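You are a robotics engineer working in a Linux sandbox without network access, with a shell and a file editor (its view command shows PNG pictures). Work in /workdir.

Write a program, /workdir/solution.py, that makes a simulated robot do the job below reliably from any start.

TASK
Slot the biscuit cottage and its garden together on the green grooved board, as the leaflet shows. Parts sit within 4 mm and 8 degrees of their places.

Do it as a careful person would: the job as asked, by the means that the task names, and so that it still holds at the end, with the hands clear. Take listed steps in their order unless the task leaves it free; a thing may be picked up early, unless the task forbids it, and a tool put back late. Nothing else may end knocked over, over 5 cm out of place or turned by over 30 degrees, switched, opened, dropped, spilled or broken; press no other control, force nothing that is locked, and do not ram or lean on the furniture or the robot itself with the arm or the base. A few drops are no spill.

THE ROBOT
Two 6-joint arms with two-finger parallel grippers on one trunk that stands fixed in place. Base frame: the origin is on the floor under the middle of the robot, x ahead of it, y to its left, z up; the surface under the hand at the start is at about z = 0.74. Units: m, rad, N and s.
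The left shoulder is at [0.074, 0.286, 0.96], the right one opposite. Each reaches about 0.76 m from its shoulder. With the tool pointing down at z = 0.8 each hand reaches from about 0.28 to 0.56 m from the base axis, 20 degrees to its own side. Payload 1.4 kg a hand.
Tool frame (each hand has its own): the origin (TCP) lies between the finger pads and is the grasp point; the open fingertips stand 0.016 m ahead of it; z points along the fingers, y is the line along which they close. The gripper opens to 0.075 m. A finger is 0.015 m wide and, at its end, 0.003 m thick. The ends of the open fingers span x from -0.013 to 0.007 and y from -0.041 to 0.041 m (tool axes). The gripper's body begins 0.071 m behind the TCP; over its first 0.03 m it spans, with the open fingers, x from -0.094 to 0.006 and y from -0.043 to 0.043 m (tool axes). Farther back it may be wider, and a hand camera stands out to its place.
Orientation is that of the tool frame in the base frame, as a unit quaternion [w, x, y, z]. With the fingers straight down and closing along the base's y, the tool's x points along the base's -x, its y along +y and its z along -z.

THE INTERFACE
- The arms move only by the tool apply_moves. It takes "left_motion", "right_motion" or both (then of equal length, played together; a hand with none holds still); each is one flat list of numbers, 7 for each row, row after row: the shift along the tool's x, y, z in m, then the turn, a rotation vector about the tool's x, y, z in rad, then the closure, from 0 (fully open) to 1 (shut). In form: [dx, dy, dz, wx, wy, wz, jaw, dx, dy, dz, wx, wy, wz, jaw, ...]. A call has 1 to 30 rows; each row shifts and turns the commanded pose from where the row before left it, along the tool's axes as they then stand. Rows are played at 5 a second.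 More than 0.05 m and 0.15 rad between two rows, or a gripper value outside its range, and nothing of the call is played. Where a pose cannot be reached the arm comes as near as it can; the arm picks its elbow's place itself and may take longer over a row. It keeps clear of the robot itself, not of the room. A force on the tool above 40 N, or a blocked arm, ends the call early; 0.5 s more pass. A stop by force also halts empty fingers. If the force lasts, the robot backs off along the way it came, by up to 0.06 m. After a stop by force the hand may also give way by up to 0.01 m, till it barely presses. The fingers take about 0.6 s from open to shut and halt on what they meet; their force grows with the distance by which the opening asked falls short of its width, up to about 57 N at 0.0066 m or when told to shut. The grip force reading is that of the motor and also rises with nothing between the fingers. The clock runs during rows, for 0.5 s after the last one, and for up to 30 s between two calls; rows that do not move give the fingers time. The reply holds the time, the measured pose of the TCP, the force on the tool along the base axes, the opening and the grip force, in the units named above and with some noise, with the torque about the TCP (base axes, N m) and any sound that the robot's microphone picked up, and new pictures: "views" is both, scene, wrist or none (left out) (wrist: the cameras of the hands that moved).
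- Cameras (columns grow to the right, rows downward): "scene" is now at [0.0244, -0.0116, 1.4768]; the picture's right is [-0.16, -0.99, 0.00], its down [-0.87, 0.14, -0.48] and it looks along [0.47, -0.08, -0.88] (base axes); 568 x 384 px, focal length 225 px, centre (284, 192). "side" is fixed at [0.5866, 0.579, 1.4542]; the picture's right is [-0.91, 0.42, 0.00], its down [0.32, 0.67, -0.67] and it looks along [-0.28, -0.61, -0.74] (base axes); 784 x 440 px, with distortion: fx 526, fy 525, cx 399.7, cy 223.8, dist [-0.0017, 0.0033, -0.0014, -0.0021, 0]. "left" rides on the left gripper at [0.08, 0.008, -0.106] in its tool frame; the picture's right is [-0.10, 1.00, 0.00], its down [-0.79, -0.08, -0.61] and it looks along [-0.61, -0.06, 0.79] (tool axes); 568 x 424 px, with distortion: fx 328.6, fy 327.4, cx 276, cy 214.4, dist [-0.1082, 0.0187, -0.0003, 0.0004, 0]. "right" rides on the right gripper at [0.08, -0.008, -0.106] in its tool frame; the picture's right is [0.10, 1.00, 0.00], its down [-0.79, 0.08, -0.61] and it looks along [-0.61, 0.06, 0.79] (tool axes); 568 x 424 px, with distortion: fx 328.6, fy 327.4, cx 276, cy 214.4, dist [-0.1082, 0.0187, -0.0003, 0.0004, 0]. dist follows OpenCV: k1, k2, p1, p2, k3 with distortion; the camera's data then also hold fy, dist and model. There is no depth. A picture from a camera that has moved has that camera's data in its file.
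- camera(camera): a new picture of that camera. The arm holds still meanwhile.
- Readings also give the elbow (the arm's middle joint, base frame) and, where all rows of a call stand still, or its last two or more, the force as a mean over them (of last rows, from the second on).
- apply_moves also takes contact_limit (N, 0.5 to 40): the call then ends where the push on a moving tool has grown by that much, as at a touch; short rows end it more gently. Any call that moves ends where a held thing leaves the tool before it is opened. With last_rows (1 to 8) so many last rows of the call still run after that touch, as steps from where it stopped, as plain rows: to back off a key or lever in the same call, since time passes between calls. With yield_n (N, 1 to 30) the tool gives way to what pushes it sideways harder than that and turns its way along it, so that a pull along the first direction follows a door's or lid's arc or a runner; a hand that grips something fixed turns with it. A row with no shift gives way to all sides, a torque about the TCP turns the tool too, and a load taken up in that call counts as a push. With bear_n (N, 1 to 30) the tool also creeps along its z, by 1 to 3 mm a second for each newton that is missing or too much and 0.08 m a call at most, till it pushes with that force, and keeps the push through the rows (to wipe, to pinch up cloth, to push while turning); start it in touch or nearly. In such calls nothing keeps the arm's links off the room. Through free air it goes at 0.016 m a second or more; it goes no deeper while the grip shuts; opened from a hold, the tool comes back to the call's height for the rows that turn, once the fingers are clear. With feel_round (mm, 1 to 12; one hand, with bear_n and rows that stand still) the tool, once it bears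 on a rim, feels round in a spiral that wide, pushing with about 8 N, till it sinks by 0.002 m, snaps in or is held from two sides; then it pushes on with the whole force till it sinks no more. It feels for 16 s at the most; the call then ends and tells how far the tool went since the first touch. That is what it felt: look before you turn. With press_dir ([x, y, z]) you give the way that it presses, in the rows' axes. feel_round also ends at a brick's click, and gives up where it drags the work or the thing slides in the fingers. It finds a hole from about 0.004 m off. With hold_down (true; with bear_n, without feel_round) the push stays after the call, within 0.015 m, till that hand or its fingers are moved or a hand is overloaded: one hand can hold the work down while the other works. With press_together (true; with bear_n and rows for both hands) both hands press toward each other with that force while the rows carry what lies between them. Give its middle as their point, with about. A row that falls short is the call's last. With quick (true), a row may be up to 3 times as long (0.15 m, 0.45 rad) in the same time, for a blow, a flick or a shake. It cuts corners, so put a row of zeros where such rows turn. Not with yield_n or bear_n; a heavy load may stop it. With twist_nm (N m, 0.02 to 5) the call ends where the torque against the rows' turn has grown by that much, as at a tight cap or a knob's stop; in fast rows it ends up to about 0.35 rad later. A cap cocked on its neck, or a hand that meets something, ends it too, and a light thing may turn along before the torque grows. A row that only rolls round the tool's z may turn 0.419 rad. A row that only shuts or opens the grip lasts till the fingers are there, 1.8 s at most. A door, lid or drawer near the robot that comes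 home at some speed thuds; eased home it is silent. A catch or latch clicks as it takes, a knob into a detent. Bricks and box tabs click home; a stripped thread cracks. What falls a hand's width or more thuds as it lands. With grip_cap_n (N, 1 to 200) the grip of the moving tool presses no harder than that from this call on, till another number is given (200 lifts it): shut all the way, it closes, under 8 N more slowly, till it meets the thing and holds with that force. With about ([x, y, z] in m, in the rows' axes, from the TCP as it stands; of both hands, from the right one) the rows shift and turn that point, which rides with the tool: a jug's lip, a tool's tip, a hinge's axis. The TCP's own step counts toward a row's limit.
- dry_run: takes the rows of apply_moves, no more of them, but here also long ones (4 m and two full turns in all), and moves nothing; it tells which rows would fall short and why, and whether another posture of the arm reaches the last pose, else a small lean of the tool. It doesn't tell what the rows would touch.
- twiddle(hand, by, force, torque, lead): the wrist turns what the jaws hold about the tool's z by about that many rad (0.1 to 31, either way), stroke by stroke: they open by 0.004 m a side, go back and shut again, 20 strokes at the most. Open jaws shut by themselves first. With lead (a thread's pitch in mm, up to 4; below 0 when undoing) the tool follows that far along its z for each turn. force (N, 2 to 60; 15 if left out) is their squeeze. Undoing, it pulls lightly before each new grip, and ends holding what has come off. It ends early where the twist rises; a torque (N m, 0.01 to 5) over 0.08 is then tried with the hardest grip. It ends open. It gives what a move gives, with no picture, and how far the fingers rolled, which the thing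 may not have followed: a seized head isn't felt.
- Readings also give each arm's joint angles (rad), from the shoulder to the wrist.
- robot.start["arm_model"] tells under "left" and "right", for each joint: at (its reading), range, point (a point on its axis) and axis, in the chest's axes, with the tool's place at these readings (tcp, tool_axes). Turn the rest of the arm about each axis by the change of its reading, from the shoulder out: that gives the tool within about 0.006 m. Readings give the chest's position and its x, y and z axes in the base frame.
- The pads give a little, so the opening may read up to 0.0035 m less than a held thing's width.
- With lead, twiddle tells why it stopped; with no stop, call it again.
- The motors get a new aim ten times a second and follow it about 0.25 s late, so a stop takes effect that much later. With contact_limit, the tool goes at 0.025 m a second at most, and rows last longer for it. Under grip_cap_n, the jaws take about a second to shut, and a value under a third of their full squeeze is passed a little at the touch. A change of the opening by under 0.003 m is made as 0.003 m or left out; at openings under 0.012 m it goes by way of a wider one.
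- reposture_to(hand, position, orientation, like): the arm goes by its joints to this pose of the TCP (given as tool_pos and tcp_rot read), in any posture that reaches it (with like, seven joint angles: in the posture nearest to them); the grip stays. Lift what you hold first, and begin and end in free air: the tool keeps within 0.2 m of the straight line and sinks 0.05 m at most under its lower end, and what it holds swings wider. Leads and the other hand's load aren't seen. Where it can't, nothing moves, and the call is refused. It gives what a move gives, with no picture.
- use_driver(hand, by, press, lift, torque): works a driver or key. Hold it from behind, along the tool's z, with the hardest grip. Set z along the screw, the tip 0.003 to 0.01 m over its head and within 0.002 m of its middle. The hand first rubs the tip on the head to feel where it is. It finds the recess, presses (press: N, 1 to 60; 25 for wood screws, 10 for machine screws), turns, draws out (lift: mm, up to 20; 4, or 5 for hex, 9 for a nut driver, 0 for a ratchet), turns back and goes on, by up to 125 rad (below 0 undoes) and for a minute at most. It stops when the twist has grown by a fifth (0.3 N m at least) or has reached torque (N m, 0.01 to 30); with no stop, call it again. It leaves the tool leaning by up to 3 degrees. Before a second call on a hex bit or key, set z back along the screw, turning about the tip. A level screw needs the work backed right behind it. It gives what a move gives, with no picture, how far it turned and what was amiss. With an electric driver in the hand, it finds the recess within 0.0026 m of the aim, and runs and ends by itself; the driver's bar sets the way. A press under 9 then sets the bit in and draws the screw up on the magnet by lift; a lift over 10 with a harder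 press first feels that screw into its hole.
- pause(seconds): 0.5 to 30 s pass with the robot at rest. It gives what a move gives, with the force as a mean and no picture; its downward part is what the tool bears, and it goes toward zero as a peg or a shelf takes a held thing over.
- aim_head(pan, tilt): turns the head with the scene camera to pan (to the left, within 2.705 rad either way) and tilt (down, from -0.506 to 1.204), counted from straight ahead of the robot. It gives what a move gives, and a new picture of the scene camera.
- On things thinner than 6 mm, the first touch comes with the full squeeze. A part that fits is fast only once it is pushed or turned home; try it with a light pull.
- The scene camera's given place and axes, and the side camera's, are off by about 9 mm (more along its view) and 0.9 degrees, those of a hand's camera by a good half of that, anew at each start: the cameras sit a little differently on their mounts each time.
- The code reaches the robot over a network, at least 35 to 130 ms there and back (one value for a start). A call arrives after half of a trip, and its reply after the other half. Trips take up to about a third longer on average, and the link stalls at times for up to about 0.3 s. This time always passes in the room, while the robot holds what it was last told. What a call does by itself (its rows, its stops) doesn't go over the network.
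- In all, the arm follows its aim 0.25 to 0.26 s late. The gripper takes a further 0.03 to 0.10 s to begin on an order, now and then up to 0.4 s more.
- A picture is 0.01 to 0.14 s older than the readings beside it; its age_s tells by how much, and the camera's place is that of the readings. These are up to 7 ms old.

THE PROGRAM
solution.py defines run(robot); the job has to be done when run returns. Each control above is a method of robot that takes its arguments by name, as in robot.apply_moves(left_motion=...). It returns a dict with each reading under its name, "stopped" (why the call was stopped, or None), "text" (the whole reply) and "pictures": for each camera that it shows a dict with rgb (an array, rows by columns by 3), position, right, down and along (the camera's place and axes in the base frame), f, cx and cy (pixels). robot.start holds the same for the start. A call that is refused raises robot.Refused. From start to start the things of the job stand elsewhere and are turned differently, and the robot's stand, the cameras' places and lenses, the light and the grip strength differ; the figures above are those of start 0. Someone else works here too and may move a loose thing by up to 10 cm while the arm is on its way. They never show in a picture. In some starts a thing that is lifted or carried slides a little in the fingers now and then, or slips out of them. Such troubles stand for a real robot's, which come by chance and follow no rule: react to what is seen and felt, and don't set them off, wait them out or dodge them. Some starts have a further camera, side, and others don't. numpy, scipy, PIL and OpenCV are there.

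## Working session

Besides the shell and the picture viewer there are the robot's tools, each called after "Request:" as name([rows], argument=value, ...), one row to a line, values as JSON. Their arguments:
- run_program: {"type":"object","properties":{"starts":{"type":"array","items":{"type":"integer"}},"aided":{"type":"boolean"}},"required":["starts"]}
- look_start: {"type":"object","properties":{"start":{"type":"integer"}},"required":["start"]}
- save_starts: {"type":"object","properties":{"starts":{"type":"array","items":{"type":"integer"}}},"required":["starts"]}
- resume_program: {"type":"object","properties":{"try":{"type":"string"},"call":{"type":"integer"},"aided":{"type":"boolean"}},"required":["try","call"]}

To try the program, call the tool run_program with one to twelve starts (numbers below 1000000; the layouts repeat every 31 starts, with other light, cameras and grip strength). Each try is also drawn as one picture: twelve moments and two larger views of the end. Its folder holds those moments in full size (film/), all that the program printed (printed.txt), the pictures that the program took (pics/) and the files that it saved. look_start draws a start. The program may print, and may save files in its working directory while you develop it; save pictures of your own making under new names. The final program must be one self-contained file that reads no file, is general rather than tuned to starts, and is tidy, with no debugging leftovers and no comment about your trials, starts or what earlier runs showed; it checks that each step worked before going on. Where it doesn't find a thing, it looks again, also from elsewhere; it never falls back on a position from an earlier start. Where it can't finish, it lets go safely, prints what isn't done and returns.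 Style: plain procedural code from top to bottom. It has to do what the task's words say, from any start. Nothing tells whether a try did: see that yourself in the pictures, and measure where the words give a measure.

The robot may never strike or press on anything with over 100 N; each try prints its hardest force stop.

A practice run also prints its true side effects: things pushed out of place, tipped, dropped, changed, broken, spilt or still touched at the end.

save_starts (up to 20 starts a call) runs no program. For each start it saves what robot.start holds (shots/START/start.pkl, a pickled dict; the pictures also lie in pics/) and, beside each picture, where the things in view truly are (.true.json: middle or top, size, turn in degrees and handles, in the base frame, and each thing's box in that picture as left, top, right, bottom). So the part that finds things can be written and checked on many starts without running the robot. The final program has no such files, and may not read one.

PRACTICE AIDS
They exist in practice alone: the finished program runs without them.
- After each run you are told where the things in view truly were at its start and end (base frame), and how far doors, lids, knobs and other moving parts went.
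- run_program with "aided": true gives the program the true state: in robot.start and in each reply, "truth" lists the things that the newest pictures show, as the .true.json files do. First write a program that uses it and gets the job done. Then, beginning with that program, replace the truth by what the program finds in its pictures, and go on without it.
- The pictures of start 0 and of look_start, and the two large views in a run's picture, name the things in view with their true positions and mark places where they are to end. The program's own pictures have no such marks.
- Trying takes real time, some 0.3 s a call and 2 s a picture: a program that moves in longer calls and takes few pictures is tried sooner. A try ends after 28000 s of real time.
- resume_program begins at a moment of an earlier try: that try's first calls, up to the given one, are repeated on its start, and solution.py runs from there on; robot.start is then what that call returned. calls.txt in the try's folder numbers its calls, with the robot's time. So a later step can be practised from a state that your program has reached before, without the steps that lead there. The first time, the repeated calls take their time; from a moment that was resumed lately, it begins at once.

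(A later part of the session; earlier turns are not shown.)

```bash
cd /workdir && cat src/i_look.py
```

```text
# ---------------------------------------------------------------- looking for things

NUDGED = (on_table(3, 2), on_table(10, 7))
UNSETTLED = (spread(3, 3, 5, 5, 5, 4),)
SETTLED, PROPPED = spread(0.8, 0.8, 0.8, 1.5, 1, 1), spread(4, 4, 4, 6, 6, 6)
CELL = 3 * MM
NOWHERE = shift(0.4, 0, 0)
HEAD_SQUARES = [(0.42, -0.32), (0.42, 0), (0.42, 0.32), (0.66, -0.32)], 0.24


def look(world, camera):
    """A new view from this camera."""
    view = make_view(world["robot"].camera(camera=camera)["pictures"][camera])
    view["camera"] = camera + " camera"
    if view["camera"] not in world["things"]:
        put(world, view["camera"], None, None, view["pose"], HEAD_ERROR)
    view["pose"] = pose_of(world, view["camera"])
    return view


def painted(view, bodies, points):
    """The colour, as its difference from the mat's, that the bodies show toward each of these points."""
    eye = view["pose"][:3, 3]
    paint = cast(bodies, eye, unit(points.reshape(-1, 3) - eye))[1].reshape(points.shape[:2])
    return tones(RGB)[paint, 1:] - tones(RGB[PAINT["mat"]])[1:], paint


def level_grid(middle, half, z):
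    line = np.arange(-round(half / CELL), round(half / CELL) + 1) * CELL
    return np.stack(np.meshgrid(middle[0] + line, middle[1] + line, [z], indexing="ij"), -1)[:, :, 0]


def resembles(seen, paint, least):
    """Where these colours are this paint's, at no less than this share of its strength."""
    colour = (tones(RGB[paint]) - tones(RGB[PAINT["mat"]]))[1:]
    share = np.clip(seen @ colour / (colour @ colour + 1e-6), least, 1.3)
    return np.linalg.norm(seen - share[..., None] * colour, axis=-1) < 0.06 + 0.18 * np.linalg.norm(colour)


def widened(mask):
    return cv2.dilate(mask.astype(np.uint8), np.ones((5, 5))) > 0


def unexplained(world, view, names, grid):
    """The picture's colours on this grid, blank wherever things other than those named account for them."""
    _, paint = painted(view, occluders(world, view["camera"], names), grid)
    pixels = project(view, grid.reshape(-1, 3)).reshape(*grid.shape[:2], 2)
    seen = sample(view["tones"], pixels)[..., 1:]
    shown = in_picture(view, pixels, 1) & (paint != PAINT["finger"])
    whites = view["tones"][(view["tones"][..., 0] > np.median(view["tones"][..., 0]))
                           & (np.abs(view["tones"][..., 1:]).max(-1) < 0.2)]
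    seen = seen - (np.median(whites[:, 1:], axis=0) if len(whites) else 0)
    for number in np.unique(paint):
        shown &= ~(resembles(seen, number, 0) & widened(paint == number))
    return (seen * shown[..., None]).astype(np.float32)


def sightings(world, view, name, rest, middle, half):
    """The likeliest poses of a thing that lies as rest does, near middle; best first, each with its score."""
    names = [name, *children(world, name)]
    bodies = [dict(body, pose=inv(pose_of(world, name)) @ body["pose"]) for body in bodies_of(world, names)]
    skin = carry(rest, skin_of(bodies[name in RACK_GROOVES:]))
    radius, level = np.linalg.norm(skin[:, :2], axis=1).max() + 0.01, TABLE_Z + skin[:, 2].mean()
    patch = level_grid(middle, radius, level)
    seen = unexplained(world, view, names, level_grid(middle, half + radius, level))
    kind = world["things"][name]["kind"]
    found = []
    span = 360 if name in PLATES or rest[2, 2] < 0.5 else 1 if kind == "gumdrop" else 180
    for heading in np.arange(0, span, 6 if radius > 0.09 else 10) * DEG:
        pose = shift(*middle[:2], TABLE_Z) @ turn(z=heading) @ rest
        colours, _ = painted(view, [dict(body, pose=pose @ body["pose"]) for body in bodies], patch)
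        colours = cv2.GaussianBlur(colours, (0, 0), 0.8)
        mask = cv2.dilate((np.abs(colours).max(-1) > 0.1).astype(np.float32), np.ones((7, 7)))
        score = 2 * cv2.matchTemplate(seen, colours, cv2.TM_CCORR) / (
            cv2.matchTemplate((seen ** 2).sum(-1), mask, cv2.TM_CCORR) + (colours ** 2).sum() + 1e-6)
        for cell in np.argwhere((score == cv2.dilate(score, np.ones((9, 9)))) & (score > 0.3)):
            found.append((score[tuple(cell)], shift(*(cell - (np.array(score.shape) - 1) / 2) * CELL) @ pose))
    return sorted(found, key=lambda sighting: -sighting[0])


def greenness(world, view, xs, ys):
    """How green the table's plane looks on this grid; masked where it is hidden."""
    grid = np.stack(np.meshgrid(xs, ys, [TABLE_Z], indexing="ij"), -1)[:, :, 0]
    pixels = project(view, grid.reshape(-1, 3)).reshape(*grid.shape[:2], 2)
    hidden = painted(view, occluders(world, view["camera"], []), grid)[1] != PAINT["mat"]
    hidden = cv2.dilate(hidden.astype(np.uint8), np.ones((3, 21))) | ~in_picture(view, pixels, 1)
    return np.ma.array(-sample(view["tones"], pixels)[..., 1], mask=hidden)


def measure_room(world, view):
    """Finds the wall, where the green table ends on the right, and follows the leaflet's right edge down to its foot."""
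    view["pose"], ys = pose_of(world, view["camera"]), np.arange(-0.64, 0.1, MM)
    green = greenness(world, view, np.arange(0.3, 0.7, 0.01), ys)
    rise = np.median([np.convolve(row, np.hanning(15), "same") for row in np.diff(green).filled(0)], axis=0)
    edge = rise[:np.searchsorted(ys, -0.38)].argmax()
    grey, mint = np.ma.median(green[:, edge - 15:edge - 8]), np.ma.median(green[:, edge + 8:edge + 15])
    mark_room(world)
    behind = greenness(world, view, world["corners"][1, 0] + np.arange(0.13, 0, -0.005), ys)[:, edge + 20:]
    ends = [ys[edge + 20 + (np.convolve(white, np.ones(10), "same") > 5).argmax()]
            for white in (np.abs(behind - grey) < (mint - grey) / 2).filled(False)]
    foot = np.median(ends[:5])
    for end in ends[5:]:
        foot = end if -2 * MM < end - foot < 8 * MM else foot
    world["wall"], world["leaflet"] = ys[edge], foot - 8 * MM
    mark_room(world)


def distinct(found, count):
    """The first few of these sightings that differ in place or heading."""
    kept = []
    for score, pose in sorted(found, key=lambda sighting: -sighting[0]):
        if all(np.linalg.norm(pose[:3, 3] - k[:3, 3]) > 0.02 or pose[:3, 0] @ k[:3, 0] < 0.8 for _, k in kept):
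            kept.append((score, pose))
    return kept[:count]


def viewpoints(world, hand, point, distances, elevations, count=600):
    """Random reachable joint angles at which the hand's camera has this point in the clear part of its picture."""
    random, mount = world["random"], world["things"][hand + " camera"]["local"]
    bearing = np.arctan2(*(point - SHOULDER[hand][:3, 3])[1::-1])
    for _ in range(count):
        sight = turn(z=bearing + random.uniform(-1.9, 1.9)) @ turn(y=np.pi / 2 + random.uniform(*elevations) * DEG)
        camera = (shift(*point) @ sight @ shift(z=-random.uniform(*distances)) @ turn(z=random.uniform(-np.pi, np.pi))
                  @ turn(x=-random.uniform(6, 20) * DEG))
        if strain(world, hand, camera @ inv(mount)) < 0.3:
            yield joints_for(shoulder_of(world, hand), camera @ inv(mount)), camera


def watch(world, hand, names, distances=(0.2, 0.36), elevations=(20, 60), unlike=None):
    """Moves this hand to where its camera sees the most of these things, and otherwise than from the point unlike."""
    if children(world, hand):
        return False
    movers = bodies_of(world, names)
    around = surroundings(world, [], arm_now(world, other(hand)))
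    others = bodies_of(world, all_but(world, names)) + arm_now(world, other(hand))
    shoulder, middle, choices = shoulder_of(world, hand), skin_of(movers).mean(0), []
    for joints, camera in viewpoints(world, hand, middle, distances, elevations, 3000):
        if arm_gap(world, around, hand, joints, FULL_OPENING) > 20 * MM:
            edges = visible_edges(dict(world["lens"][hand], pose=camera), movers,
                                  others + arm_bodies(shoulder, joints, FULL_OPENING)[:3])
            sight = unit(middle - camera[:3, 3])
            score = edges["weight"].sum() / np.sqrt(np.linalg.norm(middle - camera[:3, 3])) if edges else 0
            if world["things"][names[0]]["kind"] in (*HALF_OUTLINES, "roof"):
                score *= 0.3 + abs(sight @ (movers[0]["pose"] @ movers[0]["solids"][0]["frame"])[:3, 2])
            if unlike is not None:
                score *= 0.2 + np.linalg.norm(np.cross(sight, unit(middle - unlike)))
            choices.append((score, joints))
        if len(choices) == 20:
            break
    choices.sort(key=lambda choice: -choice[0])
    return any(score > 0 and travel(world, hand, joints, FULL_OPENING) for score, joints in choices[:10])


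def fits(share):
    return share is not None and share >= GOOD_SHARE


def missing(world, name):
    return pose_of(world, name)[2, 3] < TABLE_Z / 2


def nearest_first(point):
    return HANDS if point[1] > -0.02 else HANDS[::-1]


def confirm(world, view, name):
    """Tracks what a thing stands on and then the thing itself; the share of its edges that match."""
    parent = world["things"][name]["parent"]
    if parent:
        track(world, view, parent, NUDGED)
    return track(world, view, name, UNSETTLED if parent else NUDGED)


def inspect(world, name, looks=1):
    """Takes close looks at a thing from different sides, if need be with each hand; True if so many of them find it."""
    unlike = None
    for hand in nearest_first(pose_of(world, name)[:3, 3]) * looks:
        if looks and watch(world, hand, showing(world, name), (0.2, 0.28), (35, 80), unlike):
            looks -= fits(confirm(world, look(world, hand), name))
            unlike = pose_of(world, hand + " camera")[:3, 3]
    return looks == 0


def lay_down(world, name, pose):
    """Notes a thing as lying free on the table at about this pose."""
    world["things"][name].update(parent=None, local=pose)
    reset_unknowns(world, name, own_axes(world, name, on_table(5, 4)))


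def lies_clear(world, name):
    """Whether a thing, laid flat on the table, would have nothing else under it or against it."""
    others = cKDTree(skin_of(bodies_of(world, all_but(world, [name]))))
    return others.query(skin_of(bodies_of(world, [name])))[0].min() > 8 * MM


def table_sightings(world, view, name, middles, half):
    """The two likeliest poses of a thing that lies or stands in these squares.

    What is wholly on the leaflet or among the other things on the table is no part."""
    kind = world["things"][name]["kind"]
    found = [sighting for middle, rest in product(middles, [lying_pose(kind)] + [np.eye(4)] * (kind in HALF_OUTLINES))
             for sighting in sightings(world, view, name, rest, middle, half)]
    points = np.outer((-1, 0, 1), (0.045 * (kind == "roof"), 0, 0))
    return distinct([(score, pose) for score, pose in found
                     if name in PLATES or any(is_free(world, point) for point in carry(pose, points))], 2)


def overlook(world, point, eyes=()):
    """A view of this point from a hand high above it, or far from these earlier viewpoints; None if no hand gets there."""
    choices = []
    for hand in HANDS:
        around = surroundings(world, [], arm_now(world, other(hand)))
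        clear = ((joints, camera[:3, 3]) for joints, camera in viewpoints(world, hand, point, (0.3, 0.36), (50, 90))
                 if not children(world, hand) and arm_gap(world, around, hand, joints, FULL_OPENING) == FAR)
        choices += [(min((np.linalg.norm(eye - earlier) for earlier in eyes), default=eye[2]), hand, joints)
                    for joints, eye in islice(clear, 12)]
    for _, hand, joints in sorted(choices, key=lambda choice: -choice[0])[:4]:
        if travel(world, hand, joints, FULL_OPENING):
            return look(world, hand)
    return None


def clue_from(world, view, name, middle):
    """What a view tells of a lost part, ray by ray through a grid on the table.

    Each ray votes for it (1), against it (-1) or not at all, down to the height where it meets something else."""
    grid, eye = level_grid(middle, 0.24, TABLE_Z), view["pose"][:3, 3]
    rays, solid = unit(grid.reshape(-1, 3) - eye), SHAPES[world["things"][name]["kind"]][0]
    far, paint, *_ = cast(occluders(world, view["camera"], [name]), eye, rays)
    seen, paints = unexplained(world, view, [name], grid), [solid["face"], solid.get("side", solid["face"])]
    telling = in_picture(view, project(view, grid.reshape(-1, 3)), 1).reshape(grid.shape[:2])
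    telling &= ~widened(np.isin(paint, paints).reshape(telling.shape))
    votes = np.where(np.any([resembles(seen, each, 0.7) for each in paints], axis=0), 1.0, -1.0 * telling)
    votes = np.pad(cv2.GaussianBlur(votes, (0, 0), 0.8)[1:-1, 1:-1], 1)
    heights = (eye[2] + far * rays[:, 2]).reshape(votes.shape)
    return {"eye": eye, "corner": grid[0, 0], "map": np.dstack([votes, heights]).astype(np.float32)}


def agreement(clues, points, normals):
    """How well the clues bear out each of many poses of a flat part, given by points on it and its face's normal."""
    total = np.zeros(len(points))
    for clue in clues:
        sight = points - clue["eye"]
        cells = (clue["eye"] + sight * (TABLE_Z - clue["eye"][2]) / sight[..., 2:] - clue["corner"]) / CELL
        votes, heights = sample(clue["map"], cells[..., 1::-1]).transpose(2, 0, 1)
        facing = 0.15 + np.abs((normals * unit(sight.mean(1))).sum(1))
        total += facing * (votes * (points[..., 2] > heights - 3 * MM)).mean(1)
    return total


def likely_poses(world, kind, clues, near):
    """The two poses near this point that agree best with the clues, climbed to from many random ones."""
    random, middle, tumbles = world["random"], SKINS[kind].mean(0), kind != "gumdrop"
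    skin, normal = random.choice(SKINS[kind], 150) - middle, SHAPES[kind][0]["frame"][:3, 2]
    core = skin - 0.7 * np.outer(skin @ normal, normal)
    turns = Rotation.from_rotvec(Rotation.random(8000, random).as_rotvec() * tumbles).as_matrix()
    places = np.r_[near[:2], TABLE_Z] + random.uniform((-0.12, -0.12, 0), (0.12, 0.12, 0.1), (len(turns), 3))
    scores = np.full(len(turns), -np.inf)
    for stride in np.geomspace(1, 0.04, 240):
        steps = random.normal(size=(2, len(turns), 3)) * stride
        new_turns = Rotation.from_rotvec(0.4 * steps[0] * tumbles).as_matrix() @ turns
        new_places = places + 0.012 * steps[1]
        new_places[:, 2] = np.maximum(new_places[:, 2], TABLE_Z - (new_turns[:, 2] @ skin.T).min(1))
        new_scores = agreement(clues, core @ new_turns.transpose(0, 2, 1) + new_places[:, None], new_turns @ normal)
        better = new_scores > scores
        turns[better], places[better], scores[better] = new_turns[better], new_places[better], new_scores[better]
        best = np.argsort(-scores)[:max(int(0.9 * len(scores)), 200)]
        turns, places, scores = turns[best], places[best], scores[best]
    poses = [shift(*place) @ turn(*rotation) @ shift(*-middle)
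             for place, rotation in zip(places, Rotation.from_matrix(turns).as_rotvec())]
    return distinct([(score, pose) for score, pose in zip(scores, poses) if score > max(0.25, 0.8 * scores[0])], 2)


def find_tumbled(world, name, near):
    """Finds a part near this point however it lies, by its colours in three views; True once close looks confirm it."""
    kind, clues = world["things"][name]["kind"], []
    lay_down(world, name, NOWHERE)
    for _ in range(3):
        view = overlook(world, np.r_[near[:2], TABLE_Z + 0.02], [clue["eye"] for clue in clues])
        if view:
            for plate in PLATES:
                track(world, view, plate, NUDGED)
            view["pose"] = pose_of(world, view["camera"])
            clues.append(clue_from(world, view, name, near))
    for _, pose in likely_poses(world, kind, clues, near):
        if kind == "roof" and pose[2, 2] < 0:
            pose = pose @ shift(z=8 * MM) @ turn(x=np.pi)
        put(world, name, kind, None, pose, PROPPED)
        if inspect(world, name, 2):
            if in_place(world, name):
                put(world, name, kind, "board", inv(pose_of(world, "board")) @ pose_of(world, name), SETTLED)
            return True
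    return False


def find_lying(world, view, name, middles, half):
    """Follows up the sightings of a thing in these squares of a view; True once a close look confirms one."""
    lay_down(world, name, NOWHERE)
    for _, pose in table_sightings(world, view, name, middles, half):
        lay_down(world, name, pose)
        if inspect(world, name) if name in PLATES or lies_clear(world, name) else find_tumbled(world, name, pose[:3, 3]):
            return True
    return False


def seek(world, name):
    """Searches for a thing that is not where it was: from the head, close by with the hands, then all over the table."""
    near = pose_of(world, name)[:3, 3]
    lay_down(world, name, NOWHERE)
    park_both(world)
    found = (find_lying(world, look(world, "scene"), name, *HEAD_SQUARES)
             or name not in PLATES and find_tumbled(world, name, near))
    spots = [np.array((x, y, TABLE_Z)) for x in (0.3, 0.5, 0.7) for y in (-0.42, -0.2, 0.02, 0.24)]
    for point in sorted([np.r_[near[:2], TABLE_Z], *spots], key=lambda point: np.linalg.norm(point - near)):
        if not found and is_free(world, point):
            view = overlook(world, point)
            found = bool(view) and find_lying(world, view, name, [point], 0.14)
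    if not found:
        lay_down(world, name, NOWHERE)
    mark_room(world)
    return found


def calibrate(world, hand):
    """Learns the arm's errors from views of the board in widely differing postures; True if enough of them fit."""
    around = surroundings(world, [], arm_now(world, other(hand)))
    choices = [joints for joints, _ in viewpoints(world, hand, pose_of(world, "board")[:3, 3], (0.22, 0.3), (45, 90))
               if arm_gap(world, around, hand, joints, FULL_OPENING) > 0.035]
    postures, learned = [], 0
    while choices and len(postures) < 5:
        postures.append(max(choices, key=lambda joints: min(np.linalg.norm(joints - p) for p in postures or [PARK[hand]])))
    for joints in sorted(postures, key=lambda joints: joints[5]):
        if travel(world, hand, joints, FULL_OPENING):
            if not (fits(track(world, look(world, hand), "board")) or seek(world, "board")):
                return False
            learned += 1
    return learned >= 3


def survey(world):
    """Finds the kit from the head, and with the board learns how the arms and their cameras truly stand."""
    put(world, "board", "board", None, NOWHERE, on_table(5, 4))
    for rack in RACK_GROOVES:
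        put_rack(world, rack, NOWHERE, on_table(5, 4))
    for kind in ("roof", "gumdrop"):
        for number in (1, 2):
            put(world, f"{kind} {number}", kind, None, NOWHERE, on_table(5, 4))
    mark_room(world)
    park_both(world)
    world["robot"].aim_head(pan=0.0, tilt=1.05)
    view = look(world, "scene")
    for name in children(world, None):
        for _, pose in table_sightings(world, view, name, *HEAD_SQUARES)[:1]:
            lay_down(world, name, pose)
            track(world, view, name)
        if name == PLATES[-1]:
            measure_room(world, view)
    if missing(world, "board") and not seek(world, "board"):
        return False
    if not all(calibrate(world, hand) and park(world, hand) for hand in HANDS):
        return False
    measure_room(world, view)
    found = all(inspect(world, name) or seek(world, name) for name in children(world, None)[1:])
    mark_room(world)
    world["front"] = skin_of(bodies_of(world, children(world, None)))[:, 0].min()
    return found
```

```bash
cd /workdir && cat src/e_vision.py src/f_world.py
```

```text
# ---------------------------------------------------------------- fitting shapes to pictures

LOG_AXES = np.array([[1 / 3, 1, 0.5], [1 / 3, -1, 0.5], [1 / 3, 0, -1]])


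def tones(rgb):
    """Log brightness and two log colour ratios; a colour cast only adds to them."""
    return np.log(np.asarray(rgb, np.float32) + 8) @ LOG_AXES.astype(np.float32)


def camera_pose(picture):
    pose = shift(*picture["position"])
    pose[:3, :3] = Rotation.from_matrix(np.c_[picture["right"], picture["down"], picture["along"]]).as_matrix()
    return pose


def make_view(picture):
    rgb = cv2.GaussianBlur(picture["rgb"].astype(np.float32), (0, 0), 0.6)
    return {"pose": camera_pose(picture), "rgb": rgb, "tones": tones(rgb),
            "focal": np.array([picture["f"], picture.get("fy", picture["f"])]),
            "centre": np.array([picture["cx"], picture["cy"]]) - 0.5,
            "dist": np.array(picture.get("dist", np.zeros(5)), float)}


def project(view, points):
    """Pixels of these points; those behind the camera or far aside land outside the picture."""
    local = carry(inv(view["pose"]), points)
    x, y = np.clip(local[:, :2] / np.maximum(local[:, 2:], 1e-6), -2, 2).T
    k1, k2, p1, p2, k3 = view["dist"]
    r2 = x * x + y * y
    gain = 1 + r2 * (k1 + r2 * (k2 + r2 * k3))
    bent = np.c_[x * gain + 2 * p1 * x * y + p2 * (r2 + 2 * x * x),
                 y * gain + 2 * p2 * x * y + p1 * (r2 + 2 * y * y)]
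    return np.where(local[:, 2:] > 0.01, bent * view["focal"] + view["centre"], -1e4)


def rays_through(view, pixels):
    flat = (np.asarray(pixels, float) - view["centre"]) / view["focal"]
    flat = cv2.undistortPoints(flat.reshape(-1, 1, 2), np.eye(3), view["dist"])[:, 0]
    return unit(np.c_[flat, np.ones(len(flat))]) @ view["pose"][:3, :3].T


def in_picture(view, pixels, border):
    size = view["rgb"].shape[1::-1]
    return ((pixels > border) & (pixels < np.array(size) - 1 - border)).all(-1)


def sample(image, pixels):
    pixels = pixels.astype(np.float32)
    return cv2.remap(image, pixels[..., 0], pixels[..., 1], cv2.INTER_LINEAR, borderMode=cv2.BORDER_REPLICATE)


def visible_edges(view, movers, others, coarse=False):
    """Points on the movers' edges that the camera can see, with the change of tone across each."""
    solids = [(body["pose"], solid) for body in movers for solid in body["solids"]]
    points = np.concatenate([carry(pose, solid["points"]) for pose, solid in solids])
    tangents, normals = (np.concatenate([solid[key] @ pose[:3, :3].T for pose, solid in solids])
                         for key in ("tangents", "normals"))
    eye, bodies = view["pose"][:3, 3], movers + others
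    sight = unit(points - eye)
    tangents = tangents + np.cross(normals, sight)
    index = np.flatnonzero(in_picture(view, project(view, points), 3) & (np.abs((normals * sight).sum(1)) < 0.11))
    away = np.linalg.norm(points[index] - eye, axis=1)
    index = index[cast(bodies, eye, sight[index])[0] > away - 0.3 * MM]
    if len(index) == 0:
        return None
    points, tangents = points[index], tangents[index]
    pixels = project(view, points)
    along = project(view, points + tangents * MM) - pixels
    across = unit(along)[:, ::-1] * (1, -1)
    _, paint, normal, _ = cast(bodies, eye, rays_through(view, np.r_[pixels - 1.3 * across, pixels + 1.3 * across]))
    shade = 0.62 + 0.38 * normal[:, 2:]
    before, after = np.split(tones(RGB[paint] * np.maximum(shade, 0.45)), 2)
    step = after - before
    slant = np.linalg.norm(np.cross(tangents, sight[index]), axis=1)
    contrast = np.linalg.norm(step[:, 1:], axis=1) - 0.08 if coarse else np.linalg.norm(step, axis=1)
    keep = (contrast > 0.12) & (slant > 0.12)
    if keep.sum() < 6:
        return None
    blur = np.hypot(1, 0.4 * MM * view["focal"][0] / np.linalg.norm(points - eye, axis=1))
    return {"points": points[keep], "across": across[keep], "step": step[keep], "blur": blur[keep],
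            "weight": np.clip(np.linalg.norm(along[keep], axis=1) / 1.5, 0.15, 1)}


def edge_response(view, edges, pixels, coarse):
    """How well the picture shows each edge (first axis) at these pixels: about 1 for a clean match.

    A coarse search goes mostly by colour, which shadows and parallel creases do not imitate."""
    scale = np.array([0.15 if coarse else 0.67, 1, 1], np.float32)
    across = edges["across"][:, None] * (2.0 if coarse else 1.3)
    seen = (sample(view["tones"], pixels + across) - sample(view["tones"], pixels - across)) * scale
    step = edges["step"] * scale
    match = (seen * step[:, None]).sum(2) / np.maximum((step * step).sum(1), 0.03)[:, None]
    alike = (unit(seen) * unit(step)[:, None]).sum(2)
    return np.maximum(match, 0) * np.maximum(alike, 0) ** (4 if coarse else 2)


def best_slide(view, edges, span):
    """The shift in the picture (pixels) under which most edges match."""
    edges = {key: value[::len(value) // 500 + 1] for key, value in edges.items()}
    line = np.arange(-span, span + 0.1, 1.5)
    slides = np.stack(np.meshgrid(line, line), -1).reshape(-1, 2)
    match = np.minimum(edge_response(view, edges, project(view, edges["points"])[:, None] + slides, True), 0.6)
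    score = (edges["weight"] @ match).reshape(len(line), -1)
    score = cv2.GaussianBlur(score, (0, 0), 0.8).ravel() * (1 - 0.15 * (slides ** 2).sum(1) / span ** 2)
    return slides[score.argmax()]


def find_edges(view, edges, pixels, span):
    """The pixel of each edge in the picture, sought across it, and how clearly it shows."""
    offsets = np.arange(-span - 0.5, span + 0.6, 0.5)
    across = edges["across"][:, None]
    line = pixels[:, None] + offsets[:, None] * across
    match = edge_response(view, edges, line, span > 5) * in_picture(view, line, 2)
    peak = (match >= np.roll(match, 1, 1)) & (match >= np.roll(match, -1, 1))
    peak[:, [0, -1]] = False
    merit = peak * np.sqrt(np.minimum(match, 1.0)) * np.exp(-0.5 * (offsets / span) ** 2)
    rows, best = np.arange(len(line)), merit.argmax(1)
    clear = np.clip((match[rows, best] * peak[rows, best] - 0.12) / 0.35, 0, 1)
    near = np.arange(-1.5, 1.6, 0.25)
    line = line[rows, best][:, None] + near[:, None] * across
    slope = sample(view["rgb"], line + 0.6 * across) - sample(view["rgb"], line - 0.6 * across)
    slope = np.maximum((slope * unit(slope[:, 4:9].sum(1))[:, None]).sum(2), 0)
    top = np.maximum(slope - 0.7 * slope.max(1, keepdims=True), 0) + 1e-9
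    return (line * top[..., None]).sum(1) / top.sum(1)[:, None], clear


def pixel_rates(view, points, across, frame):
    """How far each edge point moves across its edge (pixels) as its body moves in this frame."""
    pixels = project(view, points)
    pull = np.stack([((project(view, points + d) - pixels) * across).sum(1) for d in np.eye(3) * 1e-5], 1) / 1e-5
    return np.c_[pull, np.cross(points - frame[:3, 3], pull)] @ np.kron(np.eye(2), frame[:3, :3])


def fit(view, movers, others, frame, prior):
    """The small motion, in frame, that brings the movers onto the picture.

    prior is the covariance of that motion. Returns it with the covariance that is left, the share
    of the edges that then match and their number; None where the movers are out of sight."""
    edges = visible_edges(view, movers, others)
    if edges is None:
        return None
    rates = pixel_rates(view, edges["points"], edges["across"], frame)
    doubt = 3 * np.sqrt(np.percentile(((rates @ prior) * rates).sum(1), 80))
    spans = [span for span in (30, 20, 12, 8, 4) if span < 1.5 * doubt] + [3, 2.5]
    stiffness, six = np.linalg.inv(prior), np.zeros(6)
    for span in [None] * int(doubt > 10) + spans:
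        motion = frame @ from_six(six) @ inv(frame)
        moved = [dict(body, pose=motion @ body["pose"]) for body in movers]
        edges = visible_edges(view, moved, others, span is None or span > 5) or visible_edges(view, moved, others)
        if edges is None:
            return None
        pixels = project(view, edges["points"])
        if span is None:
            found, clear, width = pixels + best_slide(view, edges, min(doubt, 48)), np.full(len(pixels), 0.1), 50
        else:
            (found, clear), width = find_edges(view, edges, pixels, span), np.maximum(span / 2, edges["blur"])
        home = carry(inv(motion), edges["points"])
        for _ in range(4):
            points = carry(frame @ from_six(six) @ inv(frame), home)
            miss = ((found - project(view, points)) * edges["across"]).sum(1)
            rates = pixel_rates(view, points, edges["across"], frame @ from_six(six))
            weight = edges["weight"] * clear / (edges["blur"] * (1 + (miss / width) ** 2)) ** 2
            normal = rates.T @ (rates * weight[:, None]) + stiffness
            six = six + np.linalg.solve(normal, rates.T @ (weight * miss) - stiffness @ six)
    share = edges["weight"] @ ((np.abs(miss) < 1.05 * edges["blur"]) * (clear > 0.2)) / edges["weight"].sum()
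    return {"six": six, "cov": np.linalg.inv(normal), "share": share, "count": edges["weight"].sum()}


# ---------------------------------------------------------------- what is where (a Kalman filter)
# Each thing (shoulders and cameras too) has a pose in its parent's frame and six unknowns: the error
# of that pose. Each arm has twelve more: the lasting errors of its joint readings, and their play.

def spread(x, y, z, roll, pitch, yaw):
    """A covariance from uncertainties in mm and degrees."""
    return np.diag(np.square([x * MM, y * MM, z * MM, roll * DEG, pitch * DEG, yaw * DEG]))


def on_table(shift_mm, turn_deg):
    return spread(shift_mm, shift_mm, 0.01, 0.01, 0.01, turn_deg)


JOINT_ERROR, JOINT_PLAY, TOOL_ERROR = 0.045, 0.0025, 4 * MM
SHOULDER_ERROR = spread(15, 15, 15, 1e-4, 1e-4, 1e-4)
MOUNT_ERROR = spread(3, 4, 6, 0.35, 0.35, 0.35)
HEAD_ERROR = spread(8, 8, 10, 0.7, 0.7, 0.7)
FIT_ERROR = spread(0.15, 0.15, 0.15, 0.07, 0.07, 0.07)
EDGE_ON_ERROR = spread(3, 0, 3, 0, 3, 0)
SIZE_ERROR = 0.003
GROOVE_PLAY = spread(0.8, 0.4, 0.15, 0.5, 0.15, 0.4)
GOOD_SHARE, CLEARLY_BETTER = 0.45, 1.28
ENOUGH = (0.7, 0.5, 0.0)


def reset_unknowns(world, name, cov):
    if name not in world["slots"]:
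        world["slots"][name] = slice(len(world["cov"]), len(world["cov"]) + 6)
        world["cov"] = np.pad(world["cov"], (0, 6))
    slot = world["slots"][name]
    world["cov"][slot, :] = world["cov"][:, slot] = 0
    world["cov"][slot, slot] = cov


def put(world, name, kind, parent, local, cov):
    world["things"][name] = {"kind": kind, "parent": parent, "local": local}
    reset_unknowns(world, name, cov)


def loosen(world, name, cov):
    slot = world["slots"][name]
    world["cov"][slot, slot] += cov


def read_pose(reading, hand):
    w, x, y, z = reading[hand + "_tcp_rot"]
    pose = shift(*reading[hand + "_tool_pos"])
    pose[:3, :3] = Rotation.from_quat([x, y, z, w]).as_matrix()
    return pose


def joint_bias(world, hand):
    return world["bias"][hand + " error"] + world["bias"][hand + " play"]


def shoulder_of(world, hand):
    return world["things"][hand + " shoulder"]["local"]


def true_joints(world, hand):
    return world["joints"][hand] + joint_bias(world, hand)


def take_reading(world, reading):
    """Notes where the arms are; a joint that has moved has taken up its play anew."""
    world["reading"] = reading
    for hand in HANDS:
        joints = joints_for(SHOULDER[hand], read_pose(reading, hand))
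        kept = np.exp(-np.abs(joints - world["joints"].get(hand, joints)) / 0.02)
        world["joints"][hand] = joints
        slot = world["slots"][hand + " play"]
        world["bias"][hand + " play"] *= kept
        world["cov"][slot, :] *= kept[:, None]
        world["cov"][:, slot] *= kept
        world["cov"][slot, slot] += np.diag((1 - kept ** 2) * JOINT_PLAY ** 2)


def new_world(robot):
    """The arms as they read at the start: their joints may be well off, but the tools lie near where they read."""
    world = {"robot": robot, "things": {}, "slots": {}, "cov": np.zeros((0, 0)), "bias": {}, "joints": {},
             "aim": {}, "adrift": set(), "jaw": {}, "lens": {}, "random": np.random.default_rng(0), "failed": [],
             "drawn": np.zeros(3), "corners": np.array([(0.45, -0.33, TABLE_Z), (0.45, 0.2, TABLE_Z)]),
             "wall": -1.0, "leaflet": -1.0}
    for hand in HANDS:
        for name, sigma in ((hand + " error", JOINT_ERROR), (hand + " play", JOINT_PLAY)):
            world["bias"][name] = np.zeros(6)
            reset_unknowns(world, name, np.eye(6) * sigma ** 2)
        put(world, hand + " shoulder", None, None, SHOULDER[hand], SHOULDER_ERROR)
        world["aim"][hand], world["jaw"][hand] = read_pose(robot.start, hand), 0.0
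        picture = robot.start["pictures"].get(hand) or robot.camera(camera=hand)["pictures"][hand]
        world["lens"][hand] = make_view(picture)
        put(world, hand + " camera", None, hand, inv(world["aim"][hand]) @ camera_pose(picture), MOUNT_ERROR)
    take_reading(world, robot.start)
    for hand in HANDS:
        rates = rates_of(world, hand, pose_of(world, hand))[:3]
        both = world["cov"] @ rates.T
        world["cov"] -= both @ np.linalg.solve(rates @ both + np.eye(3) * TOOL_ERROR ** 2, both.T)
    return world


def pose_of(world, name):
    if name is None:
        return np.eye(4)
    if name in HANDS:
        return links_at(shoulder_of(world, name), true_joints(world, name))[-1]
    thing = world["things"][name]
    return pose_of(world, thing["parent"]) @ thing["local"]


def rates_of(world, name, frame):
    """How a thing moves, in this frame, with each of the filter's unknowns."""
    rates = np.zeros((6, len(world["cov"])))
    while name in world["things"]:
        rates[:, world["slots"][name]] = adjoint(inv(frame) @ pose_of(world, name))
        name = world["things"][name]["parent"]
    if name in HANDS:
        links = links_at(shoulder_of(world, name), true_joints(world, name))
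        rates[:, world["slots"][name + " shoulder"]] = adjoint(inv(frame) @ shoulder_of(world, name))
        screws = np.transpose([adjoint(inv(frame) @ link)[:, 3 + axis] for link, axis in zip(links, JOINT_AXES)])
        rates[:, world["slots"][name + " error"]] = rates[:, world["slots"][name + " play"]] = screws
    return rates


def children(world, parent):
    return [name for name, thing in world["things"].items() if thing["parent"] == parent and thing["kind"]]


def bodies_of(world, names):
    return [{"pose": pose_of(world, name), "solids": SHAPES[world["things"][name]["kind"]]} for name in names]


def all_but(world, names):
    return [name for name, thing in world["things"].items() if thing["kind"] and name not in names]


def arm_now(world, hand):
    return arm_bodies(shoulder_of(world, hand), true_joints(world, hand), world["reading"][hand + "_grip_width"] + MM)


def occluders(world, camera, names):
    """Everything but these things that may stand in the camera's way."""
    bodies = bodies_of(world, all_but(world, names))
    for hand in HANDS:
        bodies += arm_now(world, hand)[:3 if camera == hand + " camera" else None]
    return bodies


def own_axes(world, name, cov):
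    """A covariance in a thing's own axes, from one given at the tool that holds it, or else in the room's axes."""
    parent, pose = world["things"][name]["parent"], pose_of(world, name)
    turned = adjoint(inv(pose) @ (pose_of(world, parent) if parent in HANDS else shift(*pose[:3, 3])))
    return turned @ cov @ turned.T


def showing(world, name):
    """What a thing is known by: itself and what stands on it, but a white rack on the white mat by its parts alone."""
    return [name] * (name not in RACK_GROOVES) + children(world, name) or [name]


def track(world, view, name, slacks=()):
    """Matches a thing to the picture and, if it fits, learns from that.

    Each slack is a way in which the thing may have been displaced; one is taken only if it fits far
    better, and none for a biscuit seen edge on. Returns the share of edges that match, or None where
    the thing is out of sight."""
    view["pose"], frame, group = pose_of(world, view["camera"]), pose_of(world, name), showing(world, name)
    movers, others = bodies_of(world, group), occluders(world, view["camera"], group)
    rates = rates_of(world, name, frame) - rates_of(world, view["camera"], frame)
    sight = carry(inv(frame), view["pose"][:3, 3])
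    known = rates @ world["cov"] @ rates.T + FIT_ERROR
    known[:3, :3] += np.outer(sight, sight) * SIZE_ERROR ** 2
    if world["things"][name]["kind"] in HALF_OUTLINES and abs(unit(sight)[1]) < 0.3:
        known, slacks = known + EDGE_ON_ERROR, ()
    best = None
    for slack, enough in zip([np.zeros((6, 6))] + [own_axes(world, name, slack) for slack in slacks], ENOUGH):
        result = fit(view, movers, others, frame, known + slack)
        if result and (best is None or result["share"] > CLEARLY_BETTER * best["share"]):
            best = dict(result, slack=slack)
        if best and best["share"] > enough:
            break
    if best is None or best["count"] < 12:
        return None
    if best["share"] >= GOOD_SHARE:
        loosen(world, name, best["slack"])
        prior = known + best["slack"]
        gain = world["cov"] @ rates.T @ np.linalg.inv(prior)
        world["cov"] -= gain @ (prior - best["cov"]) @ gain.T
        change = gain @ best["six"]
        for key, slot in world["slots"].items():
            if key in world["bias"]:
                world["bias"][key] += change[slot]
            elif key in world["things"]:
                thing = world["things"][key]
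                thing["local"] = thing["local"] @ from_six(change[slot] * (1, 1, 1, 1, 1, thing["kind"] != "gumdrop"))
    return best["share"]


def put_rack(world, rack, pose, cov):
    put(world, rack, rack, None, pose, cov)
    for number, (kind, x, y, heading) in enumerate(RACK_GROOVES[rack]):
        put(world, f"{kind} {number + 1}", kind, rack, spot(x, y, RACK_TOP, heading), GROOVE_PLAY)
```

```bash
cd /workdir && cat devw.py && cat v/lp.py && cat src/c_shapes.py && grep -n "fence" runs/073_start159/dev.txt | head -100
```

```text
from core import *
from lib0 import start,truth
import pickle
def kind_of(t): return t['name'].replace(' biscuit','').replace('grooved ','')
def rack_pose(T,rack):
    ks={k for k,*_ in RACK_GROOVES[rack]};P=[t for t in T if kind_of(t) in ks]
    yaw=np.median([t['yaw'] for t in P]);R=turn(z=yaw*DEG)
    u=[t for t in P if sum(k==kind_of(t) for k,*_ in RACK_GROOVES[rack])==sum(kind_of(q)==kind_of(t) for q in P)]
    c=np.mean([t['centre'] for t in u],0);m=np.mean([(x,y,0) for k,x,y,_ in RACK_GROOVES[rack] if k in map(kind_of,u)],0)*MM
    return shift(*(c-carry(R,m))[:2],TABLE_Z)@R
class Fake:
    def __init__(s,st): s.start=st
def true_world(st,T=None,robot=None,s=(.5,.4)):
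    T=T or st['truth'];w=new_world(robot or Fake(st));n=0
    for t in T:
        p=shift(*t['centre'][:2],TABLE_Z)@turn(z=t['yaw']*DEG)
        if kind_of(t)=='board': put(w,'board','board',None,p,on_table(*s))
        if kind_of(t)=='roof': n+=1;put(w,f'roof {n}','roof',None,p,on_table(*s))
    for r in RACK_GROOVES: put_rack(w,r,rack_pose(T,r),on_table(*s))
    return w
def view_of(w,r,c):
    v=make_view(r['pictures'][c]);v['camera']=c+' camera'
    if c not in HANDS and v['camera'] not in w['things']: put(w,v['camera'],None,None,v['pose'],HEAD_ERROR)
    v['pose']=pose_of(w,v['camera']);return v
def show(w,v,names=None,z=2,**k):
    v['pose']=pose_of(w,v['camera']);names=names or all_but(w,[])
    return draw(v,bodies_of(w,names),occluders(w,v['camera'],names),z=z,flip=v['camera'].split()[0] in HANDS,**k)
def load(run):
    import glob
    L=pickle.load(open(glob.glob(f'/workdir/runs/{run}*/log.pkl')[0],'rb'));return L
def at(L,i,key='world'):
    import copy
    e=L[i];w=copy.deepcopy(e.get(key,e['world']));p=dict(e['pic']);p['rgb']=cv2.imdecode(p['rgb'],1)
    v=make_view(p);v['camera']=e['camera']+' camera';v['pose']=pose_of(w,v['camera'])
    w['lens']={}
    for h in HANDS:
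        q=dict(next(x for x in L if x['camera']==h)['pic']);q['rgb']=cv2.imdecode(q['rgb'],1);w['lens'][h]=make_view(q)
    return w,v
"""lp.py RUN n1 n2..: pictures by their index in log.pkl"""
import cv2,numpy as np,glob,sys,pickle
sys.path.insert(0,'/workdir')
L=pickle.load(open(glob.glob(f'/workdir/runs/{sys.argv[1]}*/log.pkl')[0],'rb'));ims=[]
for n in sys.argv[2:]:
    e=L[int(n)];im=cv2.imdecode(e['pic']['rgb'],1)[...,::-1];im=im if e['camera']=='scene' else im[::-1,::-1]
    im=cv2.resize(im,(500,374)).copy();cv2.putText(im,n+e['camera'],(5,20),0,.7,(0,255,255),2);ims.append(im)
while len(ims)%3: ims.append(ims[0]*0)
cv2.imwrite('/workdir/v/o.png',np.vstack([np.hstack(ims[i:i+3]) for i in range(0,len(ims),3)]))
# ---------------------------------------------------------------- the kit (mm)
# A standing biscuit has x along it, y through it and z up from the middle of its foot.

LAWN_TOP, RACK_TOP, RAIL = 5, 8, 9
SLOPE = np.arctan2(38, 56)
SLOPE_FRAME = shift(z=100 * MM) @ turn(y=SLOPE) @ shift(x=42.5 * MM)
TAB = carry(SLOPE_FRAME, np.array([(7, 0, 0), (7, 0, 9), (4, 0, 13), (-4, 0, 13), (-7, 0, 9), (-7, 0, 0)]) * MM)
TIERS = [(34, 0), (34, 10), (36, 18), (23, 36), (29, 36), (17, 58), (21.5, 58)]
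HALF_OUTLINES = {
    "wall": [(54, 0), (54, 60), (41.6, 60), (39.6, 57), (39.6, 30.5), (30.4, 30.5), (30.4, 57), (28.4, 60)],
    "gable": [(27, 0), (27, 11), (31.4, 17), (31.4, 31), (40.6, 31), (40.6, 17), (45, 11), (45, 0), (56, 0), (56, 62),
              *(TAB[:, ::2] / MM), (3.8, 97.4), (3.8, 115.5), (2.3, 118)],
    "cleft tree": TIERS + [(13, 72), (6.6, 72), (4.6, 69), (4.6, 38)],
    "pointed tree": [(4.6, 39), (4.6, 17), (9, 11), (9, 0)] + TIERS + [(0, 90)],
    "toadstool": [(11, 0), (11, 10), (9, 24), (22, 24), (20.3, 33.2), (15.6, 41), (8.4, 46.2), (0, 48)],
    "frog": [(22, 0), (22, 11), (27, 19.5), (19, 26.5), (21, 38.5), (18.5, 50), (14, 54), (8.5, 53.5), (4, 48.5),
             (0, 47.5)],
    "gate": [(22, 0), (22, 30), (20.3, 36.1), (15.6, 41.3), (8.4, 44.8), (0, 46)],
    "fence": [(34, 0), (34, 30), (25.5, 38), (17, 30), (8.5, 38), (0, 30)],
}
GUMDROP = np.array([(12.2, 0), (12.1, 5), (11.7, 10), (10.5, 14.5), (8.7, 18.5), (5, 21.2), (1, 22)])
ICING = {"cleft tree": "leaf", "pointed tree": "fir", "toadstool": "red", "frog": "leaf", "gate": "yellow"}
GROOVE_LENGTH = {"wall": 115.1, "gable": 119.2, "cleft tree": 75.2, "pointed tree": 75.2, "toadstool": 29.2,
                 "frog": 51.3, "gate": 51.3, "fence": 75.2}

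# Kind, x, y and heading in degrees of each groove.
BOARD_GROOVES = [("cleft tree", 82, 55.5, 0), ("wall", -81, 35.5, 90), ("wall", -9, 35.5, 90),
                 ("toadstool", -85, -52.5, 0), ("frog", 62, -34.5, 0), ("gate", 0, -91.5, 0),
                 ("fence", -132, -39.5, 90), ("fence", 132, -39.5, 90), ("fence", -72, -91.5, 0), ("fence", 72, -91.5, 0)]
RACK_GROOVES = {
    "house rack": [("wall", 0, -63, 0), ("wall", 0, -21, 0), ("gable", 0, 21, 0), ("gable", 0, 63, 0)],
    "garden rack": [("fence", -46, -90, 0), ("fence", 46, -90, 0), ("fence", -46, -45, 0), ("fence", 46, -45, 0),
                    ("gate", -46, 0, 0), ("toadstool", 46, 0, 0), ("frog", -46, 45, 0), ("cleft tree", 46, 45, 0),
                    ("pointed tree", -46, 90, 0)],
}
PLATES = ("board", *RACK_GROOVES)
PATH = [(-54, -5.5), (-45.7, -43.6), (-14.2, -65.1), (-8.6, -95), (9.9, -93), (2.3, -54.6), (-30, -32.6), (-36.6, -1.7)]


def spot(x, y, z, heading):
    return shift(x * MM, y * MM, z * MM) @ turn(z=heading * DEG)


def grooved_plate(length, width, top, grooves, paint, rail_paint):
    return [prism([rectangle(0, 0, length, width)], 0, top, paint, paint, step=4)] + [
        prism([rectangle(0, 0, GROOVE_LENGTH[kind], 14.7)], 0, RAIL, rail_paint, paint, spot(x, y, top, heading), 4)
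        for kind, x, y, heading in grooves]


SHAPES = {kind: [prism([mirrored(half)], -4, 4, ICING.get(kind, "biscuit"), "biscuit", UPRIGHT, 2.5)]
          for kind, half in HALF_OUTLINES.items()}
SHAPES["roof"] = [prism([rectangle(0, 0, 112, 58), rectangle(-35, 0, 10, 15.6)[::-1], rectangle(35, 0, 10, 15.6)[::-1]],
                        0, 8, "pink", "biscuit")]
SHAPES["gumdrop"] = [dome(GUMDROP, "red")]
SHAPES["house rack"] = grooved_plate(132, 160, RACK_TOP, RACK_GROOVES["house rack"], "rack", "rack")
SHAPES["garden rack"] = grooved_plate(182, 216, RACK_TOP, RACK_GROOVES["garden rack"], "rack", "rack")
SHAPES["board"] = grooved_plate(290, 215, LAWN_TOP, BOARD_GROOVES, "lawn", "rail") + [
    prism([ellipse(65.4, -43.5, 42.2, 33.5, 60)], LAWN_TOP, LAWN_TOP + 0.05, "pond", "pond"),
    prism([PATH], LAWN_TOP, LAWN_TOP + 0.05, "path", "path")]
SKINS = {kind: np.concatenate([solid["skin"] for solid in solids]) for kind, solids in SHAPES.items()}

# Where the parts belong in the board's frame, and the order of the leaflet's steps.
HOUSE = spot(-45, 35.5, LAWN_TOP, 0)
PLACES = {kind: [spot(x, y, LAWN_TOP, heading) for k, x, y, heading in BOARD_GROOVES if k == kind]
          for kind, *_ in BOARD_GROOVES}
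PLACES["pointed tree"] = [PLACES["cleft tree"][0] @ turn(z=90 * DEG)]
PLACES["gable"] = [HOUSE @ shift(y=y * MM) for y in (-35, 35)]
PLACES["roof"] = [HOUSE @ turn(z=side) @ SLOPE_FRAME @ turn(z=90 * DEG) for side in (0, np.pi)]
PLACES["gumdrop"] = [gable @ shift(z=108.5 * MM) for gable in PLACES["gable"]]
COVERED = ("cleft tree", "wall", "gable")
ORDER = ["cleft tree", "wall", "pointed tree", "gable", "roof", "toadstool", "frog", "gumdrop", "gate", "fence"]


494:1048 TAKE fence 1 right face-49 at [ 0.  0. 30.] tilt 0 cost 1.7 to board [-132.  -40.] call 539
509:1097    pic 145 left  fence 1 0.54 rel 4.7 own [ 0.4  0.2 -2.1] [ 0.1 -2.2 -0.2] 
511:1099    pic 146 right fence 1 0.64 rel 0.2 own [ 0.1 -0.1 -0.1] [-0.1 -0.2  0.2] 
517:1120    pic 149 left  fence 1 0.61 rel 2.0 own [ 0.2  0.  -0.4] [-0.  -0.3 -0. ] 
520:1129    pic 150 left  fence 1 0.53 rel 0.5 own [-0.1  0.2 -0.4] [-0.4 -0.  -0.1] 
521:1129  set True fence 1 misfit [0.5 0.4] pre 0.3/1.9/1 call 571 t 996.3
522:1131 TAKE fence 2 right edge-21 at [-0. -2. 37.] tilt 0 cost 0.4 to board [-72. -92.] call 571
535:1170    pic 152 left  fence 2 0.34 rel 0.0 own [0. 0. 0.] [0. 0. 0.] 
537:1172    pic 153 right fence 2 0.38 rel 0.0 own [0. 0. 0.] [0. 0. 0.] 
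541:1196    pic 154 left  fence 2 0.57 rel 3.9 own [-0.1 -3.2 -1.1] [-3.6 -0.   0.2] 
543:1199    pic 155 right fence 2 0.23 rel 0.0 own [0. 0. 0.] [0. 0. 0.] 
558:1253    pic 164 left  fence 2 0.46 rel 2.8 own [-0.   2.7 -0.5] [4.1 0.2 0.3] 
560:1256    pic 165 right fence 2 0.44 rel 0.0 own [0. 0. 0.] [0. 0. 0.] 
573:1288    pic 174 left  fence 2 0.48 rel 3.2 own [-0.4 -2.4  0.5] [-2.9  0.1  0.5] 
575:1290    pic 175 right fence 2 0.23 rel 0.0 own [0. 0. 0.] [0. 0. 0.] 
585:1320  set False fence 2 misfit [23.6  1.4] pre 10.1/1.5/1 call 657 t 1122.6
591:1344    pic 182 left  fence 2 0.3 rel 0.0 own [0. 0. 0.] [0. 0. 0.] 
593:1347    pic 183 right fence 2 0.37 rel 0.0 own [0. 0. 0.] [0. 0. 0.] 
597:1354    pic 184 left  fence 2 0.36 rel 0.0 own [0. 0. 0.] [0. 0. 0.] 
599:1357    pic 185 right fence 2 0.35 rel 0.0 own [0. 0. 0.] [0. 0. 0.] 
603:1366    pic 186 left  fence 2 0.42 rel 0.0 own [0. 0. 0.] [0. 0. 0.] 
605:1368    pic 187 right fence 2 0.36 rel 0.0 own [0. 0. 0.] [0. 0. 0.] 
609:1377    pic 188 left  fence 2 0.49 rel 3.2 own [-0.3 -2.3 -1.6] [-2.8  0.2 -0. ] 
611:1379    pic 189 right fence 2 0.19 rel 0.0 own [0. 0. 0.] [0. 0. 0.] 
623:1411  set False fence 2 misfit [23.6  0.4] pre 12.1/2.1/0 call 694 t 1178.0
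629:1436    pic 198 left  fence 2 0.47 rel 2.7 own [-0.   0.7 -1.1] [ 0.5  0.1 -0.1] 
631:1438    pic 199 right fence 2 0.47 rel 1.2 own [ 0.2  1.1 -0.3] [0.4 0.3 0. ] 
639:1464    pic 201 left  fence 2 0.47 rel 1.5 own [-0.  -0.3 -0.2] [-0.3  0.1  0.1] 
641:1466    pic 202 right fence 2 0.34 rel 0.0 own [0. 0. 0.] [0. 0. 0.] 
652:1501    pic 207 left  fence 2 0.45 rel 0.0 own [0. 0. 0.] [0. 0. 0.] 
654:1504    pic 208 right fence 2 0.47 rel 1.4 own [-0.1  1.3 -0.3] [0.2 0.3 0. ] 
663:1539    pic 211 left  fence 2 0.53 rel 2.0 own [0.1 2.3 0.1] [ 4.  -0.1 -0.1] 
665:1541    pic 212 right fence 2 0.4 rel 0.0 own [0. 0. 0.] [0. 0. 0.] 
672:1561  set False fence 2 misfit [21.8  0.5] pre 8.1/1.1/1 call 754 t 1269.3
677:1572    pic 216 left  fence 2 0.54 rel 0.8 own [0.1 0.7 0. ] [ 1.2 -0.1  0.3] 
679:1574    pic 217 right fence 2 0.49 rel 1.3 own [-0.2 -1.3 -0. ] [-2.7  0.3 -0.1] 
685:1594    pic 220 left  fence 2 0.44 rel 0.0 own [0. 0. 0.] [0. 0. 0.] 
687:1596    pic 221 left  fence 2 0.48 rel 1.4 own [-0.   0.1 -0.3] [0.1 0.  0.1] 
689:1600    pic 222 right fence 2 0.41 rel 0.0 own [0. 0. 0.] [0. 0. 0.] 
692:1606    pic 223 left  fence 2 0.53 rel 0.3 own [ 0.1 -0.2 -0.2] [0.3 0.  0.2] 
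693:1606  set True fence 2 misfit [0.4 0.4] pre 0.4/2.0/1 call 773 t 1294.4
694:1607 TAKE fence 4 right edge-7 at [-0. -1. 31.] tilt 0 cost 0.2 to board [ 72. -92.] call 773
707:1648    pic 225 left  fence 4 0.47 rel 1.6 own [ 0.1  0.  -0.7] [0.4 0.  0.3] 
709:1650    pic 226 right fence 4 0.4 rel 0.0 own [0. 0. 0.] [0. 0. 0.] 
715:1666    pic 229 left  fence 4 0.43 rel 0.0 own [0. 0. 0.] [0. 0. 0.] 
717:1669    pic 230 left  fence 4 0.42 rel 0.0 own [0. 0. 0.] [0. 0. 0.] 
719:1672    pic 231 right fence 4 0.47 rel 1.0 own [-0.6 -0.6 -0.5] [-1.   0.2 -0.1] 
722:1680    pic 232 left  fence 4 0.58 rel 0.4 own [ 0.3 -0.2  0.1] [0.3 0.1 0.4] 
723:1680  set True fence 4 misfit [0.5 0.5] pre -0.1/1.4/0 call 805 t 1342.9
724:1681 TAKE fence 3 right edge+0 at [-0. -0. 31.] tilt 0 cost 0.1 to board [132. -40.] call 805
737:1713    pic 234 left  fence 3 0.77 rel 2.4 own [-0.1  1.5  0.3] [ 1.3 -0.  -0.2] 
739:1715    pic 235 right fence 3 0.63 rel 1.0 own [-0.1 -0.4 -0.9] [-0.4  0.1 -0.1] 
752:1739    pic 244 left  fence 3 0.47 rel 0.2 own [ 0.  0. -0.] [-0. -0. -0.] 
754:1741    pic 245 right fence 3 0.5 rel 0.4 own [-0.1  0.1 -0.3] [-0.1  0.1  0.1] 
766:1767    pic 254 left  fence 3 0.65 rel 1.1 own [-0.  -0.5 -0.2] [-0.6 -0.  -0. ] 
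769:1775    pic 255 left  fence 3 0.81 rel 0.6 own [0.5 0.  0.1] [-0.1  0.2  0.4] 
770:1775  set True fence 3 misfit [0.6 0.4] pre -0.5/2.8/0 call 865 t 1409.1
775:1784    pic 256 left  fence 1 0.96 rel 0.1 own [-0.   0.1  0.1] [-0.3  0.  -0.1] 
776:1784    pic 256 left  fence 2 0.62 rel 0.2 own [-0.1 -0.1  0.1] [ 0.2 -0.  -0. ] 
777:1784    pic 256 left  fence 3 0.84 rel 0.1 own [-0.  0.  0.] [ 0.  -0.1 -0.1] 
778:1784    pic 256 left  fence 4 None rel 0.0 own [0. 0. 0.] [0. 0. 0.] 
791:1798    pic 257 right fence 1 0.89 rel 0.5 own [-0.1  0.1  0.1] [-0.3  0.1 -0.1] 
792:1799    pic 257 right fence 2 0.61 rel 0.1 own [-0.1 -0.   0. ] [0.1 0.  0. ] 
793:1799    pic 257 right fence 3 0.95 rel 0.6 own [-0.1  0.5 -0.4] [-0.3 -0.   0.3] 
794:1799    pic 257 right fence 4 0.59 rel 0.3 own [-0.1 -0.1  0.1] [ 0.4 -0.1 -0.3] 
```

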